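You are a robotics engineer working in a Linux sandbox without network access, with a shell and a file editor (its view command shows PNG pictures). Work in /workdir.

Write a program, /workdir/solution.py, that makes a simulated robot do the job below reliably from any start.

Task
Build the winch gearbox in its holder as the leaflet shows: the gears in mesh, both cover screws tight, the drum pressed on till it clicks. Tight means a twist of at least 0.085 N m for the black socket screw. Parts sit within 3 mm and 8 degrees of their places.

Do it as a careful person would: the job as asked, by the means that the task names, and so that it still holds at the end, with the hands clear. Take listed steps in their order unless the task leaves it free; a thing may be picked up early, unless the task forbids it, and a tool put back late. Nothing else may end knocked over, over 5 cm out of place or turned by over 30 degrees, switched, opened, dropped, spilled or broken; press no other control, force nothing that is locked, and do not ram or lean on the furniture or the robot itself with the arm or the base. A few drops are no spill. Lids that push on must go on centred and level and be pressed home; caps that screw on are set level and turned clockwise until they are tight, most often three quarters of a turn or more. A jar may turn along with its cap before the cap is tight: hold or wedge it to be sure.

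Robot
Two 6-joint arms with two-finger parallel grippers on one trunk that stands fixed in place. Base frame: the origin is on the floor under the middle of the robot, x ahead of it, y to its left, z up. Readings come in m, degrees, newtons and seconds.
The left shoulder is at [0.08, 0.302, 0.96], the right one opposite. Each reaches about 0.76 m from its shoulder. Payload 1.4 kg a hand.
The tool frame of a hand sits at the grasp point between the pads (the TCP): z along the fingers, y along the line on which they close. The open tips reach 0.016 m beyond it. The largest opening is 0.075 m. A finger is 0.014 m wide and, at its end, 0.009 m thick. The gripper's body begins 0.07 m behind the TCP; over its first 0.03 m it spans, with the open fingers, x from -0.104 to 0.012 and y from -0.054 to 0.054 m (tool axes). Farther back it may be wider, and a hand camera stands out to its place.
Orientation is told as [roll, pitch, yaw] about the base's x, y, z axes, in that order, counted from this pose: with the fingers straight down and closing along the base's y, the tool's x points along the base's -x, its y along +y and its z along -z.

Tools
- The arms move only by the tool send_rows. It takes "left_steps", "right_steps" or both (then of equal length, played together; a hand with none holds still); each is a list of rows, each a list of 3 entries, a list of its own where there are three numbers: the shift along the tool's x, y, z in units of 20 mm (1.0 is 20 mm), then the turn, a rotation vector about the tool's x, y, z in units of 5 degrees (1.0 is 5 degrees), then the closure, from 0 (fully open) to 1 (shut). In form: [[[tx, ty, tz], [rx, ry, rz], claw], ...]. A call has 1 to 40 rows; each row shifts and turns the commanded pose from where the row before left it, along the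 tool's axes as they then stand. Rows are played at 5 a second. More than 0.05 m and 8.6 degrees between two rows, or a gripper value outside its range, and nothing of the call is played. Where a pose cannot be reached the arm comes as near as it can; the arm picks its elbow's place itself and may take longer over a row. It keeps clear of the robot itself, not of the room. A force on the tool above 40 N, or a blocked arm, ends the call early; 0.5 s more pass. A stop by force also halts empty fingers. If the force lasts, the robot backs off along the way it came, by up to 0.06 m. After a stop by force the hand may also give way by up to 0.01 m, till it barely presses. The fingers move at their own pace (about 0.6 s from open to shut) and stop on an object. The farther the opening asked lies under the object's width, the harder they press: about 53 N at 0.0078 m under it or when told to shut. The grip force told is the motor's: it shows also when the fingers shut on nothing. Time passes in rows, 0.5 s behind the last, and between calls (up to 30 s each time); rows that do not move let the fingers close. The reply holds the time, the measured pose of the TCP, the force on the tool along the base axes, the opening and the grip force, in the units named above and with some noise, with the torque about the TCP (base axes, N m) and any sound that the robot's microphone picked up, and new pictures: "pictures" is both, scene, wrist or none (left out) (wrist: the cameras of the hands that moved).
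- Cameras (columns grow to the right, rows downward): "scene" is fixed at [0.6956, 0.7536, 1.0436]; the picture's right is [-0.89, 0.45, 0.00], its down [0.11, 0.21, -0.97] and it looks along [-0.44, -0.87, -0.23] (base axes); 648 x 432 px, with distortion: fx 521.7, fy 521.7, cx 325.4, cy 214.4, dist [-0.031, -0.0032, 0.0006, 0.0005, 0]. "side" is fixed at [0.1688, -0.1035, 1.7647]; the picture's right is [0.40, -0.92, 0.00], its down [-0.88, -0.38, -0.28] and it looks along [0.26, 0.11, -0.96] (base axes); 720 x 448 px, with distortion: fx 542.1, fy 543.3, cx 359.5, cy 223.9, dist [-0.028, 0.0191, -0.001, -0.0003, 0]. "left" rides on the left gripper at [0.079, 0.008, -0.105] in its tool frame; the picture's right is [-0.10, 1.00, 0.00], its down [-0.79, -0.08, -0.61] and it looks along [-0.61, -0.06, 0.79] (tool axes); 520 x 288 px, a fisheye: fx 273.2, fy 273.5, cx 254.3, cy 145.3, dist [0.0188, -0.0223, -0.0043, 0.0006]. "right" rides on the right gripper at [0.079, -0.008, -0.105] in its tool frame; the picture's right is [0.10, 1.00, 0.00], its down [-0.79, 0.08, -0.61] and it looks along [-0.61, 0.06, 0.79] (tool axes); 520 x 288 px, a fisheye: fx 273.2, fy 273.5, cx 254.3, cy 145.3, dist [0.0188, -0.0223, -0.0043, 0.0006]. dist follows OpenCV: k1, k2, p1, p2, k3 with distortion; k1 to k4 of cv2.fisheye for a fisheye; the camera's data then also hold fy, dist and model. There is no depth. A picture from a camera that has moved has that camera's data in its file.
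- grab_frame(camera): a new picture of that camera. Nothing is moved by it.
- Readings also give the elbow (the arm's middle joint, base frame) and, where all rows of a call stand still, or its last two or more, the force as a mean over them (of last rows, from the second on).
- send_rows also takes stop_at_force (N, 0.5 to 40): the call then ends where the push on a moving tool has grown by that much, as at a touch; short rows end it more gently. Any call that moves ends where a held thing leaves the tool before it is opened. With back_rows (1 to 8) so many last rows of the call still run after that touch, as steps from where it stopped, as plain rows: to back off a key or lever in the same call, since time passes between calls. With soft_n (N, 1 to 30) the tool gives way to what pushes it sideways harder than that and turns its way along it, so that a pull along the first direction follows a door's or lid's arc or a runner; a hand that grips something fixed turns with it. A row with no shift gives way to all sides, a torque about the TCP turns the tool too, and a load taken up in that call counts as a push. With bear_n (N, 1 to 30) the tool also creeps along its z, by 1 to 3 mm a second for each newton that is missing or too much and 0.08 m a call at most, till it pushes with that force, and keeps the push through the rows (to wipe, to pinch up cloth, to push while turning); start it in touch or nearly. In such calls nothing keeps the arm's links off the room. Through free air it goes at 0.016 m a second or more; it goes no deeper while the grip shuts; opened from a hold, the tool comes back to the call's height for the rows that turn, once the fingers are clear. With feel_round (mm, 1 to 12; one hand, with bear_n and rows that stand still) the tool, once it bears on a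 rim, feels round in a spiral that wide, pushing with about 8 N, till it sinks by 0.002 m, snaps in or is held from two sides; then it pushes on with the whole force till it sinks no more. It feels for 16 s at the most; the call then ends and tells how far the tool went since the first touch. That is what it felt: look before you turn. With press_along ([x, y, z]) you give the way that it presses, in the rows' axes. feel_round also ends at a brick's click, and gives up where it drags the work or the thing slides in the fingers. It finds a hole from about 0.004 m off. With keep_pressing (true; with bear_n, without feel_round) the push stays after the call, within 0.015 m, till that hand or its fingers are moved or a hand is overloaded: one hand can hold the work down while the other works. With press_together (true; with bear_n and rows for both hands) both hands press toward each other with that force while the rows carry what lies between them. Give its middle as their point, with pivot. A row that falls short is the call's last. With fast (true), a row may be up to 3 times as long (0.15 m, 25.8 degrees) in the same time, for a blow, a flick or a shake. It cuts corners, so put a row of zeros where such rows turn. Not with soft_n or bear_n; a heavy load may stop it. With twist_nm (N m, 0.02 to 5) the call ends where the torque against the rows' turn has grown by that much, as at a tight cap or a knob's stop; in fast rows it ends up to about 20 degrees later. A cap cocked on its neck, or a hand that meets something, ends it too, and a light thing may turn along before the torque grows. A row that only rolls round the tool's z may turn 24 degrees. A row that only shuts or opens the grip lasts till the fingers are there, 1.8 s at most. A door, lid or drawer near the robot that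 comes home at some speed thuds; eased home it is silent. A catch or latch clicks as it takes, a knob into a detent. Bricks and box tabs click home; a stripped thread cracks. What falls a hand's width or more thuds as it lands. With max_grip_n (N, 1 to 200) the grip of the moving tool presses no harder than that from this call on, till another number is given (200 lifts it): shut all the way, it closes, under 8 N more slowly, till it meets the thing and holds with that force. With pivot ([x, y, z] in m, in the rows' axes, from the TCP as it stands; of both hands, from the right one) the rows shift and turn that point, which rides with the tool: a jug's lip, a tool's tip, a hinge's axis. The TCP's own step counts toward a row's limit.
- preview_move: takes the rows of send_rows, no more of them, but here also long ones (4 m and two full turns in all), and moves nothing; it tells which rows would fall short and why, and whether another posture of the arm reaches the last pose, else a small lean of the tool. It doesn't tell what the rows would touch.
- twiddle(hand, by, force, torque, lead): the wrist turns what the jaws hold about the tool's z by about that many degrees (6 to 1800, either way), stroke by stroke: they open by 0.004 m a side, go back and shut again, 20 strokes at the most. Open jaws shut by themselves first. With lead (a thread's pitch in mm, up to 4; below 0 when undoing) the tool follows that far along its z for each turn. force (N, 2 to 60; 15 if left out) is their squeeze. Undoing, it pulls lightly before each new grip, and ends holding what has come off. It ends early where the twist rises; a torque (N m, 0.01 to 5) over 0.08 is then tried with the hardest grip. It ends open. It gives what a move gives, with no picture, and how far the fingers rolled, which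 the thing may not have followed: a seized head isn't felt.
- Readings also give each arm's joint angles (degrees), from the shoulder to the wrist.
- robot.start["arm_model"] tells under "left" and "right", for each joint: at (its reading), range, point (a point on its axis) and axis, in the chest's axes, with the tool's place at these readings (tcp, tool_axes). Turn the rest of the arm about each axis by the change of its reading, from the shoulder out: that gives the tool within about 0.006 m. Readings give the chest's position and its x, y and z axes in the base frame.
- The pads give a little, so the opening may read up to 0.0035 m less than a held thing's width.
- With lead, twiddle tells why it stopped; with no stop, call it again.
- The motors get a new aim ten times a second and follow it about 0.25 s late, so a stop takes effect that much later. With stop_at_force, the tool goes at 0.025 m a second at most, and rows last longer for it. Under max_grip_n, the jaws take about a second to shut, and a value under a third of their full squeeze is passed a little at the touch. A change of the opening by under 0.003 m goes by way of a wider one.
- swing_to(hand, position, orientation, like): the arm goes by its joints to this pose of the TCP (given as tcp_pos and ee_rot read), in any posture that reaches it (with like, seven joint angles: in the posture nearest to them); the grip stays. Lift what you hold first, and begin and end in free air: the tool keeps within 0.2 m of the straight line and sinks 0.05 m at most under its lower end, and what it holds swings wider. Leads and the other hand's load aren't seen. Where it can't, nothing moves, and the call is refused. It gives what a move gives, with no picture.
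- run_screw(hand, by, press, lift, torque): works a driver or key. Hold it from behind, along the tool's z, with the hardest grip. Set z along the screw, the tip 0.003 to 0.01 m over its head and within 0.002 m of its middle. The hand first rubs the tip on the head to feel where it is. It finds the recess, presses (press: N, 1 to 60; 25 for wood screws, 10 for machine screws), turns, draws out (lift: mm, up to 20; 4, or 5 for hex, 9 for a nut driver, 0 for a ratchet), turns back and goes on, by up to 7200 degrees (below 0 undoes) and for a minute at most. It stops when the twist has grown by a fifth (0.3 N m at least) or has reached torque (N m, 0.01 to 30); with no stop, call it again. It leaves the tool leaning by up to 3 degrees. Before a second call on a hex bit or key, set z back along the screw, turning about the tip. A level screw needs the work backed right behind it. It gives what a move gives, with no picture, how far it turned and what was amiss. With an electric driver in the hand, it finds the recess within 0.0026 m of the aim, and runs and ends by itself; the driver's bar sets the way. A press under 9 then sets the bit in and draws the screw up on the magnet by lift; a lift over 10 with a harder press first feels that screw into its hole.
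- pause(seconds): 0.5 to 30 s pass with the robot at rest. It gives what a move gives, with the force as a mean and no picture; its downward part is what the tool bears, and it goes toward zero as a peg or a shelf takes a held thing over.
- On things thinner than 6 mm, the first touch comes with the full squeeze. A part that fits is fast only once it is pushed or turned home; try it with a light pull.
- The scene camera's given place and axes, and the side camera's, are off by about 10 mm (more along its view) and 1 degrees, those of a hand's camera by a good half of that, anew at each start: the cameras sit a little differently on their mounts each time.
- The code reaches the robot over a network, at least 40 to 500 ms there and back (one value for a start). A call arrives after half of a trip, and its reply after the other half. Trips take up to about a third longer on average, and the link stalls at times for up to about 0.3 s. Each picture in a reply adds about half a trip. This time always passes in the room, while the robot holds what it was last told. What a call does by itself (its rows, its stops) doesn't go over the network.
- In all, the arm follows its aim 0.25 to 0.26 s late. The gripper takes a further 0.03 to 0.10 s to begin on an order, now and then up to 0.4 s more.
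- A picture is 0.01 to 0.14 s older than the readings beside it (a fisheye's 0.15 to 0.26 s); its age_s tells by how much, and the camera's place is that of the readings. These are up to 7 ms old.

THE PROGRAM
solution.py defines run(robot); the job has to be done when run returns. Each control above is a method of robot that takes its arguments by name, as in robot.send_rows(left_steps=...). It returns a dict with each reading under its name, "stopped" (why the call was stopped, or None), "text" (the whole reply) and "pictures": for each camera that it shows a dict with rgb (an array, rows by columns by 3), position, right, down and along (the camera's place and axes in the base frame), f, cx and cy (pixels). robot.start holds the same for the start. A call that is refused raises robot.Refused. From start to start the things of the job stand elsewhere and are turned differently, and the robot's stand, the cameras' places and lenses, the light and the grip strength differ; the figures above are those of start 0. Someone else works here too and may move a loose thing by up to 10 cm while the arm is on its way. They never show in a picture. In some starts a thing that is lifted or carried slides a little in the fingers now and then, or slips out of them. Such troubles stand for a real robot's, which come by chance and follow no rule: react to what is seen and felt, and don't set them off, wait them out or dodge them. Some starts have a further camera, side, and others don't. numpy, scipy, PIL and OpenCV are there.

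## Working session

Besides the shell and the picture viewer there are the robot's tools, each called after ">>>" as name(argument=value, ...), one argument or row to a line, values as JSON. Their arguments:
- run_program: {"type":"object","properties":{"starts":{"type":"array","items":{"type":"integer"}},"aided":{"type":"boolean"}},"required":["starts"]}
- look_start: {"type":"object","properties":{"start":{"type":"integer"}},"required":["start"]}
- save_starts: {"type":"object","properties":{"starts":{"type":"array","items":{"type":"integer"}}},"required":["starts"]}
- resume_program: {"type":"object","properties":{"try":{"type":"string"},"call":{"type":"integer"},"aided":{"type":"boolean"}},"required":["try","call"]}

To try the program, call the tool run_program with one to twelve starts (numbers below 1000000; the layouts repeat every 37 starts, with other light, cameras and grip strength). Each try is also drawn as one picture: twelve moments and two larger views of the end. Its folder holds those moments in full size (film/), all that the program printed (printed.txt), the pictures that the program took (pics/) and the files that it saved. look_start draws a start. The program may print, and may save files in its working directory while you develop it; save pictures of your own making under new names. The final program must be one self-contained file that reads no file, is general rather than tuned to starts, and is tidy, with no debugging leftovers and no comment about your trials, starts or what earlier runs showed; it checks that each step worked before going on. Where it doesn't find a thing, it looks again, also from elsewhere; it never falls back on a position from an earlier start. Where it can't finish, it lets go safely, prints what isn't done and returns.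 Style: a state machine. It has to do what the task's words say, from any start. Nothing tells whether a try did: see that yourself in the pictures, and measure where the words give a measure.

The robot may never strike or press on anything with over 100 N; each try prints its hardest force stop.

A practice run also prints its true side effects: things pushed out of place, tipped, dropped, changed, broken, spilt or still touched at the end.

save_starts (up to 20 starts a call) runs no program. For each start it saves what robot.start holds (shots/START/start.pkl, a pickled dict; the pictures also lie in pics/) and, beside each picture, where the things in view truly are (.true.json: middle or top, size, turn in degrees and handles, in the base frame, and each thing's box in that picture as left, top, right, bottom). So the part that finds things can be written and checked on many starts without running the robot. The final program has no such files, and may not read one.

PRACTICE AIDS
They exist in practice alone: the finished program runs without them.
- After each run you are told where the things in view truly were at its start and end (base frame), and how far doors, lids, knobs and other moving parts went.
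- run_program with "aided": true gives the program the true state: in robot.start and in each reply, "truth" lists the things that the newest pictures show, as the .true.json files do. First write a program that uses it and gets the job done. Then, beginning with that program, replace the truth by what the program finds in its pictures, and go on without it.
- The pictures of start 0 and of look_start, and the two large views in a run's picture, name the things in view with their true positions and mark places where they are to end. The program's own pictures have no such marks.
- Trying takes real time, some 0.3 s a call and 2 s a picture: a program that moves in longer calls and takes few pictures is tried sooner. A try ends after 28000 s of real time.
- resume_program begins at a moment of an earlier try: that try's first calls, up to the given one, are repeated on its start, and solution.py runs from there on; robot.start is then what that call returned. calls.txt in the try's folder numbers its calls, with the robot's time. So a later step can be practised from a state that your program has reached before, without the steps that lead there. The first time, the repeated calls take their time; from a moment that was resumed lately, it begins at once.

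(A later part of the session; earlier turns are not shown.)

>>> run_program(
  starts=[2,7],
  aided=true,
)

```text
start 2: the program ran to its end; ended at 1052 s after 546 calls; force stops 0; side effects: none; picture: runs/031_start2/film.png
truly, at the start (base frame, m): bronze bush middle [0.338, 0.13, 0.747], turned -169.0 degrees; short steel shaft middle [0.509, 0.165, 0.769], turned -92.0 degrees; bronze bush middle [0.467, 0.236, 0.747], turned -67.0 degrees; short steel shaft middle [0.508, 0.131, 0.769], turned -92.0 degrees; bronze bush middle [0.222, 0.121, 0.747], turned 121.0 degrees; long steel shaft middle [0.507, 0.097, 0.777], turned -92.0 degrees; black spacer middle [0.336, 0.177, 0.744], turned 119.0 degrees; orange double gear middle [0.251, -0.262, 0.749], turned 27.0 degrees; white pinion middle [0.286, 0.139, 0.749], turned -178.0 degrees; blue output gear middle [0.249, -0.152, 0.744], turned 162.0 degrees; clear gearbox cover middle [0.408, -0.228, 0.753], turned -83.0 degrees; black socket screw middle [0.221, -0.075, 0.748], turned -142.0 degrees; black socket screw middle [0.333, 0.096, 0.748], turned 176.0 degrees; red winch drum middle [0.534, -0.214, 0.751], turned 121.0 degrees; purple gearbox case middle [0.33, -0.05, 0.763], turned -90.0 degrees; address label middle [0.446, 0.34, 0.815], turned -90.0 degrees
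truly, at the end (base frame, m): bronze bush middle [0.331, -0.011, 0.757], turned 156.0 degrees; short steel shaft middle [0.334, -0.011, 0.769], turned 171.0 degrees; bronze bush middle [0.329, -0.043, 0.755], turned -25.0 degrees; short steel shaft middle [0.377, -0.048, 0.743], turned 21.0 degrees; bronze bush middle [0.329, -0.072, 0.755], turned 156.0 degrees; long steel shaft middle [0.384, -0.082, 0.745], turned -136.0 degrees; orange double gear middle [0.332, -0.042, 0.772], turned -62.0 degrees; white pinion middle [0.335, -0.01, 0.772], turned -122.0 degrees; blue output gear middle [0.334, -0.073, 0.775], turned 176.0 degrees; clear gearbox cover middle [0.354, -0.044, 0.781], turned -65.0 degrees; black socket screw middle [0.33, -0.108, 0.786], turned 28.0 degrees; black socket screw middle [0.33, 0.008, 0.789], turned -59.0 degrees; red winch drum middle [0.33, -0.076, 0.795], turned -141.0 degrees; teal mailer right inner wall middle [0.338, 0.484, 0.741], turned to -0.0 degrees (shut 90.0, open 0.0); teal mailer right front ear middle [0.262, 0.549, 0.741], turned to -0.0 degrees (shut 90.0, open 0.0); teal mailer right wall top middle [0.338, 0.513, 0.741], turned to -0.0 degrees (shut 90.0, open 0.0)
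truly, parts that move: teal mailer right inner wall turns from 90 (shut) to 0 (open) degrees: -0 at the start, -0 to -0 on the way, -0 at the end; teal mailer right front ear turns from 90 (shut) to 0 (open) degrees: -0 at the start, -0 to -0 on the way, -0 at the end; teal mailer right wall top turns from 90 (shut) to 0 (open) degrees: -0 at the start, -0 to -0 on the way, -0 at the end
take_again: the fingers stand 0 mm apart on the short shaft
search: not found by search
feel: the long shaft is not at its place
search: not found by search
carry: the part has slipped out of the fingers

start 7: the program ran to its end; ended at 2606 s after 818 calls; force stops 0; side effects: none; picture: runs/031_start7/film.png
truly, at the start (base frame, m): bronze bush middle [0.538, 0.031, 0.747], turned -151.0 degrees; short steel shaft middle [0.417, 0.161, 0.769], turned -85.0 degrees; bronze bush middle [0.281, -0.228, 0.747], turned -154.0 degrees; short steel shaft middle [0.42, 0.127, 0.769], turned -85.0 degrees; bronze bush middle [0.284, 0.086, 0.747], turned -116.0 degrees; long steel shaft middle [0.423, 0.093, 0.777], turned -85.0 degrees; black spacer middle [0.368, -0.024, 0.744], turned 87.0 degrees; orange double gear middle [0.188, -0.042, 0.749], turned 111.0 degrees; white pinion middle [0.389, -0.064, 0.749], turned -114.0 degrees; blue output gear middle [0.357, -0.192, 0.744], turned 107.0 degrees; clear gearbox cover middle [0.511, -0.129, 0.753], turned -105.0 degrees; black socket screw middle [0.221, 0.204, 0.748], turned 46.0 degrees; black socket screw middle [0.522, 0.131, 0.748], turned 172.0 degrees; red winch drum middle [0.269, -0.285, 0.751], turned -145.0 degrees; address label middle [0.396, 0.34, 0.815], turned -90.0 degrees; red-handled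 hex key middle [0.431, -0.008, 0.789], turned -85.0 degrees
truly, at the end (base frame, m): bronze bush middle [0.279, -0.043, 0.755], turned -138.0 degrees; short steel shaft middle [0.279, -0.043, 0.77], turned -58.0 degrees; bronze bush middle [0.279, -0.073, 0.755], turned -113.0 degrees; short steel shaft middle [0.279, -0.013, 0.769], turned -59.0 degrees; bronze bush middle [0.279, -0.013, 0.755], turned -160.0 degrees; long steel shaft middle [0.336, -0.065, 0.745], turned -92.0 degrees; black spacer middle [0.279, -0.074, 0.766], turned -178.0 degrees; orange double gear middle [0.188, -0.042, 0.749], turned 111.0 degrees; white pinion middle [0.279, -0.013, 0.771], turned 35.0 degrees; blue output gear middle [0.279, -0.075, 0.775], turned 155.0 degrees; clear gearbox cover middle [0.277, -0.051, 0.785], turned -91.0 degrees; black socket screw middle [0.297, -0.096, 0.792], turned -69.0 degrees; black socket screw middle [0.28, 0.008, 0.786], turned 28.0 degrees; red winch drum middle [0.275, -0.075, 0.799], turned -85.0 degrees; teal mailer right inner wall middle [0.288, 0.484, 0.741], turned to -0.0 degrees (shut 90.0, open 0.0); teal mailer right wall top middle [0.288, 0.513, 0.741], turned to -0.0 degrees (shut 90.0, open 0.0)
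truly, parts that move: teal mailer right inner wall turns from 90 (shut) to 0 (open) degrees: -0 at the start, -0 to -0 on the way, -0 at the end; teal mailer right wall top turns from 90 (shut) to 0 (open) degrees: -0 at the start, -0 to -0 on the way, -0 at the end
feel: the long shaft is not at its place
search: not found by search
approach: the orange gear is not where it was
search: stopped in row 8 (right hand): the arm was blocked (arm near the robot's body); the commanded pose is now the measured one
search: stopped in row 5 (right hand): the arm was blocked (arm near the robot's body); the commanded pose is now the measured one
thread: the screw does not go in
thread: the screw does not go in
thread: the screw does not go in
```

```bash
cd /workdir && wc -l src/*.py ex/e21.py dev/jobdev.py
```

```text
  118 src/a_geom.py
  285 src/b_shot.py
  259 src/c_arm.py
  201 src/d_shapes.py
   86 src/e_relief.py
  327 src/f_bench.py
  251 src/g_plan.py
  443 src/h_job.py
   61 ex/e21.py
   63 dev/jobdev.py
 2094 total
```

```bash
cd /workdir && cat src/h_job.py
```

```text
# --------------------------------------------------------------------------
# The job
# --------------------------------------------------------------------------

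# Views as (x, y, z, yaw, tilt) for the left hand, mirrored for the right. The first are for
# finding the case; in the survey, x and y count from the case.
OVERVIEWS = ((0.25, 0.02, 0.92, -15, -10), (0.33, 0.06, 0.88, -15, -10), (0.36, 0.0, 0.92, -40, 0),
             (0.28, 0.12, 0.92, -10, -10))
SURVEY = ((-0.11, 0.06, 0.88, -10, -15), (0.01, 0.06, 0.87, -15, -10), (0.13, 0.11, 0.88, -15, 15),
          (0.14, 0.25, 0.88, 25, 5), (0.09, 0.32, 0.87, -60, -15), (0.0, 0.20, 0.87, 30, -15),
          (-0.10, 0.25, 0.88, 0, -15))
PARK = (0.24, 0.43, 0.95, 0, 0)

# For each gear: degrees from one tooth to the next, and the way along the case that leads
# away from what it could come to rest on.
TEETH = {'orange gear': (12, 1), 'pinion': (36, 1), 'blue gear': (12, -1)}
ON_SHAFT = ('spacer', 'orange gear', 'pinion', 'blue gear', 'cover')
PEGS = ('short shaft', 'long shaft', 'screw')
WIDE = ('orange gear', 'blue gear', 'drum')     # these hide the case when they are close over it
SEATED = 2.5 * MM                           # how far over its seat a part may seem to stop
TIGHT = 0.12                                # N m
MOST_TOUCHES = 20                           # in one search for a hole
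MOST_TROUBLES = 6                           # in one step


def view_of(arm, view, origin=(0.0, 0.0)):
    x, y, z, yaw, tilt = view
    side = SIDE[arm.hand]
    return within_reach(arm, Pose([origin[0] + x, origin[1] + side * y, z], attitude(side * yaw, tilt)))


class Job:
    """The state machine: each state is a method that returns the next state."""

    def __init__(self, robot):
        self.robot = robot
        self.arms = [Arm(robot, hand) for hand in HANDS]
        self.arm = self.arms[1]
        self.bench = Bench()
        self.todo = list(LEAFLET)
        self.plan = None
        self.held = None            # the pose of the part in the hand, in the tool frame
        self.target = None          # the pose in which that part is about to enter
        self.troubles = 0

    def run(self):
        state = self.orient
        while state:
            try:
                state = state()
            except (Trouble, self.robot.Refused) as trouble:
                print(f'{state.__name__}: {trouble}')
                self.troubles += 1
                state = None if state == self.finish else self.recover if self.troubles < MOST_TROUBLES else self.finish
        for step in self.todo:
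            print(f'not done: the {step.kind}')

    # ---- moving ----

    def use(self, arm):
        """Makes this the working arm, with the other one out of its way."""
        if arm is not self.arm:
            self.travel(view_of(self.arm, PARK))
            self.arm = arm

    def travel(self, goal):
        """Takes the hand up, over everything, and down to a pose."""
        arm, start = self.arm, self.arm.pose
        skin = gripper_skin(round(max(arm.width, OPENING * (1 - arm.claw)), 2))
        if self.held:
            skin = np.r_[skin, self.held @ self.plan.thing.shape.skin()]
        over = way_over(arm, start, goal, self.bench.relief(), skin)
        rise, fall = way_up(arm, start, over[0].p[2]), way_up(arm, goal, over[-1].p[2])
        stopped = arm.move(*rise[1:], over[0], *over, over[-1], *fall[::-1], step=0.04, learn=0.4)
        if stopped:
            raise Trouble(stopped)
        if norm(arm.pose.p - goal.p) > 0.015 or angle_between(arm.pose.R, goal.R) > 5:
            raise Trouble('the hand did not get to its place')

    def descend(self, pose):
        """Takes the open fingers down to a pose under them."""
        over = pose.shifted(UP * np.clip(self.arm.pose.p[2] - pose.p[2] - 2 * MM, 3 * MM, 0.02))
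        if self.arm.move(over, pose, step=4 * MM, learn=0.7, stop_at_force=18):
            raise Trouble(f'the hand met something on the way down to the {self.plan.thing.kind}')

    def rise(self, height):
        self.arm.shift(UP * height, step=4 * MM)

    @property
    def part(self):
        """The pose of the part in the hand."""
        return self.arm.pose @ self.held

    @property
    def height(self):
        """How high over the table the foot of the part in the hand is."""
        return self.part.p[2] - TABLE

    def holding(self, pose, height):
        """The tool's pose with the held part on the upright line of a pose, at this height."""
        return Pose(at(pose.p, TABLE + height), pose.R) @ self.held.inv()

    def hop(self, height):
        """Lifts the held part straight to this height, and brings it onto the target's line there."""
        self.arm.move(self.holding(self.part, height), self.holding(self.target, height), step=3 * MM)

    def sink(self, seat, rim=None, force=7.0):
        """Lowers the held part to the height seat, or till it rests on the rim or on something else.

        The joints' friction can feel like a touch, so a stop at another height is tried again.
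        """
        for _ in range(5):
            before = self.height
            self.arm.touch(before - seat + 6 * MM, force)
            self.check_grip()
            if self.height < seat + SEATED or self.height > before - MM or (rim and abs(self.height - rim) < 2 * MM):
                break

    def close_on(self, thing):
        before = self.arm.pose
        self.arm.set_opening(0)
        self.check_grip()
        self.held = between_pads(thing.kind, before.toward(self.arm.pose, 0.5).inv() @ thing.pose)

    def check_grip(self):
        if abs(self.arm.width + 1.5 * MM - GRIPS[self.plan.thing.kind].width) > 2.8 * MM:
            raise Trouble(f'the fingers stand {self.arm.width / MM:.0f} mm apart on the {self.plan.thing.kind}')

    def let_go(self):
        self.arm.set_opening(GRIPS[self.plan.thing.kind].width + LET_GO)
        self.held = None

    # ---- seeing ----

    def measure(self, shot, outline, pose, covariance, search=2.0):
        return align(shot, outline, pose, covariance, search)

    def see_thing(self, shot, thing, doubt):
        """Measures a thing that stands where it's thought to be, give or take doubt millimetres."""
        if thing.kind.endswith('shaft'):
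            pose, share, _ = shaft_fit(shot, thing.pose, doubt)
            there = share > 0.4
        else:
            start = thing if thing.kind == 'cover' else centred(shot, thing)
            pose, share = self.measure(shot, thing.shape.outline, start.pose,
                                       freedom((0, 0, 2 * (thing.kind == 'cover')), (doubt, doubt, 0)))
            there = share > 0.15 and Thing(thing.kind, pose).likeness(shot)[0] > 0.25
        if not there:
            raise Trouble(f'the {thing.kind} is not where it was')
        thing.pose = pose

    def see_held(self, level):
        """Measures how the part sits in the hand while its foot rests on a known level."""
        shot = self.arm.look()
        pose = shot.tool @ self.held
        doubt = freedom((0.3, 0.5, 0.7), (1.3, 0.5, 0.1), spin(shot.tool.yaw))
        pose, share = self.measure(shot, self.plan.thing.shape.outline, Pose(at(pose.p, level), pose.R), doubt)
        if share > 0.4:
            self.held = shot.tool.inv() @ pose

    def see_case(self, shot):
        pose, share = self.measure(shot, case_outline, self.bench.case, freedom((0, 0, 0.5), (0.7, 0.7, 0)), 2)
        if share > 0.4:
            self.bench.case = pose

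    def is_screw(self, shot, thing):
        """Whether what was taken for the spacer from afar is a screw."""
        guesses = [centred(shot, guess) for guess in [thing] + Thing('screw', thing.pose).bearings()]
        shares = [align(shot, guess.shape.outline, guess.pose, freedom(shifts=(1.5, 1.5, 0)), 2)[1] for guess in guesses]
        return max(shares[1:]) > shares[0] + 0.12

    def calibrate(self, pictures):
        """Finds the camera's place on the hand and the arm's errors; gives the located pictures."""
        arm = self.arm
        arm.mount = camera_on_tool(pictures, arm.nominal, arm.width)
        arm.correction = Correction(arm.hand)
        shots = [arm.look(picture) for picture in pictures]
        if self.bench.case:
            arm.correction.terms[16:] += max(SQUARES, key=lambda shift: agreement(
                shots, [self.bench.case.shifted(-shift) @ solid for solid in CASE_SOLIDS], ('purple',)))
        return [arm.look(picture) for picture in pictures]

    # ---- states: finding things ----

    def orient(self):
        """Looks for the case from above."""
        self.use(self.arms[0])
        pictures = [self.robot.start['pictures'][self.arm.hand]]
        for view in OVERVIEWS:
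            self.travel(view_of(self.arm, view))
            pictures.append(self.arm.snap())
            if len(pictures) > 2:
                self.bench.case = find_case(self.calibrate(pictures[::-1]))
                if self.bench.case:
                    return self.survey
        raise Trouble('the case is not in view')

    def survey(self):
        """Looks over the whole table with both hands."""
        shots = []
        for arm in sorted(self.arms, key=lambda arm: arm is not self.arm):
            self.use(arm)
            arm.claw = 0.0
            pictures = []
            for view in SURVEY:
                self.travel(view_of(arm, view, self.bench.case.p))
                pictures.append(arm.snap())
            shots += [arm.look(picture) for picture in pictures] if self.bench.block else self.calibrate(pictures)
        if not self.bench.fitted:
            self.bench.case = find_case(shots) or self.bench.case
        self.bench.read(shots, [step.kind for step in self.todo])
        return self.choose

    def search(self):
        """Looks around the place where the thing of the plan was last."""
        lost, arm = self.plan.thing, self.arm
        arm.claw, shots = 0.0, []
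        for yaw in (0, -60, 60):
            heading = yaw - swivel(arm, Pose(lost.pose.p))
            self.travel(within_reach(arm, Pose(at(lost.pose.p, TABLE + 0.14), attitude(heading, -10))))
            shots.append(arm.look())
        return self.choose if self.bench.find_again(shots, lost) else self.survey

    def choose(self):
        """Plans the next step of the leaflet, or what has to be done before it."""
        if not self.todo:
            return self.finish
        step = self.todo[0]
        things = self.bench.of_kind(step.kind)
        if not things:
            self.plan = None
            raise Trouble(f'the {step.kind} was not found')
        riders = [thing for thing in self.bench.loose if step.kind == 'cover' and thing.pose.p[2] > things[0].pose.p[2] + MM
                  and covers(things[0].pose, CASE_HALF, thing.pose.p)]
        if riders:
            self.plan = next(plans_aside(self.arms, self.bench, riders[0]), None)
        else:
            self.plan = (best(plan_fitting(self.arms, self.bench, thing, step) for thing in things)
                         or best(plan_staging(self.arms, self.bench, thing, step) for thing in things))
        if not self.plan:
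            raise Trouble(f'no way was found to take the {step.kind}')
        return self.approach

    # ---- states: handling a part ----

    def approach(self):
        """Goes over the thing, and makes sure that it is there."""
        plan, thing = self.plan, self.plan.thing
        self.use(plan.arm)
        self.arm.claw = 1 - plan.opening / OPENING
        grasp, before = plan.grasp(), thing.pose.p
        clear = self.bench.relief().lift(grasp @ gripper_skin(plan.opening)) + 0.01
        self.travel(within_reach(self.arm, grasp.shifted(UP * clear)))
        shot = self.arm.look()
        if thing.kind == 'spacer' and self.is_screw(shot, thing):
            self.bench.swap_names(thing, 'screw')
            return self.choose
        self.see_thing(shot, thing, 2.5)
        return self.choose if norm(thing.pose.p - before) > 6 * MM else self.grip

    def grip(self):
        plan, thing = self.plan, self.plan.thing
        self.descend(plan.grasp().shifted(UP * 7 * MM))
        self.see_thing(self.arm.look(), thing, 1)
        self.descend(plan.grasp())
        self.close_on(thing)
        if thing.kind == 'cover':
            self.see_held(thing.pose.p[2])
        self.bench.loose.remove(thing)
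        return self.carry

    def carry(self):
        """Brings the part over its place."""
        step, self.target = self.plan.step, self.plan.goal
        clear = 0.015 if step is None else step.entry - step.seat + (0.028 if step.kind in WIDE else 0.015)
        self.travel(within_reach(self.arm, self.target.shifted(UP * clear) @ self.held.inv()))
        self.check_grip()
        if step is None:
            return self.set_down
        self.see_case(self.arm.look())
        self.target = Pose(self.bench.case @ at((0, step.place), 0),
                           self.bench.case.R if step.kind == 'cover' else self.target.R)
        self.arm.move(self.holding(self.target, step.entry + 5 * MM), step=2 * MM, learn=0.7)
        return self.thread

    def set_down(self):
        """Stands the part on the mat."""
        thing = self.plan.thing
        self.sink(0)
        if self.height > 8 * MM:
            raise Trouble(f'the {thing.kind} did not get down to the mat')
        thing.pose = Pose(at(self.part.p, TABLE), spin(self.part.yaw * (thing.kind == 'cover')))
        self.let_go()
        self.bench.loose.append(thing)
        return self.choose

    def thread(self):
        """Finds the hole or the shaft with light touches, each beside those that missed."""
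        step, middle = self.plan.step, self.target
        hunt = Hunt(self.arm.pose.yaw)
        for _ in range(MOST_TOUCHES):
            self.target = middle.shifted(hunt.best())
            self.hop(max(self.height + 4 * MM, step.entry + 6.5 * MM))
            self.sink(step.seat, step.entry)
            touched = self.part.p
            if not self.entered():
                if step.kind == 'bush':
                    self.twist_in()
                elif step.kind in PEGS:
                    self.feel_round()
            if self.entered():
                return self.seat
            hunt.missed(touched - middle.p)
        raise Trouble(f'the {step.kind} does not go in')

    def entered(self):
        step = self.plan.step
        return self.height < (step.seat + SEATED if step.kind in ('bush', 'screw') else step.entry - 4.5 * MM)

    def twist_in(self):
        """Presses a bush on the rim of its bore, turning it to and fro."""
        step = self.plan.step
        for depth in (4.5 * MM, 2 * MM):
            if self.height > step.entry - 3.5 * MM:
                self.arm.wiggle(self.part.p, [7, 14, 7, 0, -7, -14, -7, 0], depth)
        if step.seat + SEATED / 2 < self.height < step.entry - 3.5 * MM:
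            self.sink(step.seat)

    def feel_round(self):
        """Lets the hand feel for the hole in a spiral."""
        arm = self.arm
        arm.send(arm.still(2), bear_n=8, feel_round=3, press_along=(-arm.pose.R[2]).tolist())
        self.check_grip()
        self.target = Pose(self.part.p, self.target.R)

    def seat(self):
        """Lowers the part to its seat. A gear that stands on the teeth of its mate is turned a little."""
        step, first = self.plan.step, self.target
        pitch, away = TEETH.get(step.kind, (0, 0))
        for count in range(1, 7 if pitch else 4):
            if self.height < step.seat + SEATED:
                break
            self.target = Pose(first.p + self.bench.case.R[:, 1] * away * 0.7 * MM,
                               spin(wrap(count * 0.382, 1) * pitch) @ first.R)
            self.hop(self.height + 5 * MM)
            self.sink(step.seat, step.seat + 9 * MM)
        return self.release

    def release(self):
        step, thing = self.plan.step, self.plan.thing
        seated = self.height < step.seat + SEATED
        thing.pose = self.bench.case @ Pose([0, step.place, step.seat])
        self.let_go()
        self.bench.fitted.append(thing)
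        return self.inspect if seated else self.feel

    def feel(self):
        """Presses with the fingertips on a part that may not be home, and so feels how high it stands."""
        step, thing, arm = self.plan.step, self.plan.thing, self.arm
        top = thing.pose @ at((0, 0), thing.shape.height)
        R = attitude(arm.pose.yaw, min(arm.pose.tilt, 10))
        over = tips_at(top + UP * (step.entry - step.seat + 4 * MM), R)
        self.rise(over.p[2] - arm.pose.p[2])
        arm.claw = 1 - 9 * MM / OPENING if step.kind in ON_SHAFT else 1.0
        arm.move(within_reach(arm, over.shifted(UP * 8 * MM)), over, over, over, step=4 * MM)
        arm.touch(over.p[2] - tips_at(top, R).p[2] + 7 * MM, 7)
        proud = arm.pose.p[2] - tips_at(top, R).p[2]
        self.rise(6 * MM)
        if proud < -3.5 * MM:
            self.bench.fitted.remove(thing)
            raise Trouble(f'the {thing.kind} is not at its place')
        if proud < SEATED:
            return self.inspect
        thing.pose = thing.pose.shifted(UP * proud)
        return self.take_again

    def take_again(self):
        """Grips a part that stands too high where it is, to seat it once more."""
        plan, arm = self.plan, self.arm
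        self.troubles += 1
        if self.troubles >= MOST_TROUBLES:
            raise Trouble(f'the {plan.thing.kind} does not go down to its seat')
        arm.set_opening(GRIPS[plan.thing.kind].width + LET_GO)
        self.descend(grasp_of(plan.thing, arm.pose.yaw - plan.thing.pose.yaw, arm.pose.tilt))
        self.close_on(plan.thing)
        self.bench.fitted.remove(plan.thing)
        self.target = plan.thing.pose
        return self.seat

    def inspect(self):
        """Sees whether the part has stayed where it belongs."""
        step, thing = self.plan.step, self.plan.thing
        self.rise(0.03)
        shot = self.arm.look()
        self.see_case(shot)
        self.measure(shot, thing.shape.outline, thing.pose, freedom((1, 1, 0.5), (0.5, 0.5, 1)), 2)
        return self.tighten if step.kind == 'screw' else self.done

    def tighten(self):
        return self.done

    def done(self):
        step = self.todo.pop(0)
        self.troubles = 0
        return self.choose

    # ---- states: when something went wrong, and the end ----

    def recover(self):
        if not self.bench.case:
            return self.orient
        if self.held and self.arm.width > GRIPS[self.plan.thing.kind].width - 4.5 * MM:
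            return self.put_aside
        if self.plan is None:
            return self.survey
        carried, self.held = self.held and self.part, None
        self.arm.set_opening(self.plan.opening)
        if carried:
            self.plan.thing.pose = Pose(at(carried.p, TABLE))
            if self.plan.step and norm((carried.p - self.plan.goal.p)[:2]) < 6 * MM:
                self.plan.thing.pose = self.bench.case @ Pose([0, self.plan.step.place, self.plan.step.seat])
                self.bench.fitted.append(self.plan.thing)
                return self.feel
        return self.search

    def put_aside(self):
        """Chooses a place on the mat for the part in the hand, so that it can be gripped anew."""
        plan = self.plan
        plan.thing.pose, plan.step = self.part, None
        plan.goal = next(places_aside(self.arm, self.bench, plan.thing, self.held, self.bench.relief()), None)
        if plan.goal is None:
            raise Trouble(f'there is no free place for the {plan.thing.kind}')
        return self.carry

    def finish(self):
        self.travel(view_of(self.arm, PARK))
        return None


def run(robot):
    Job(robot).run()
```

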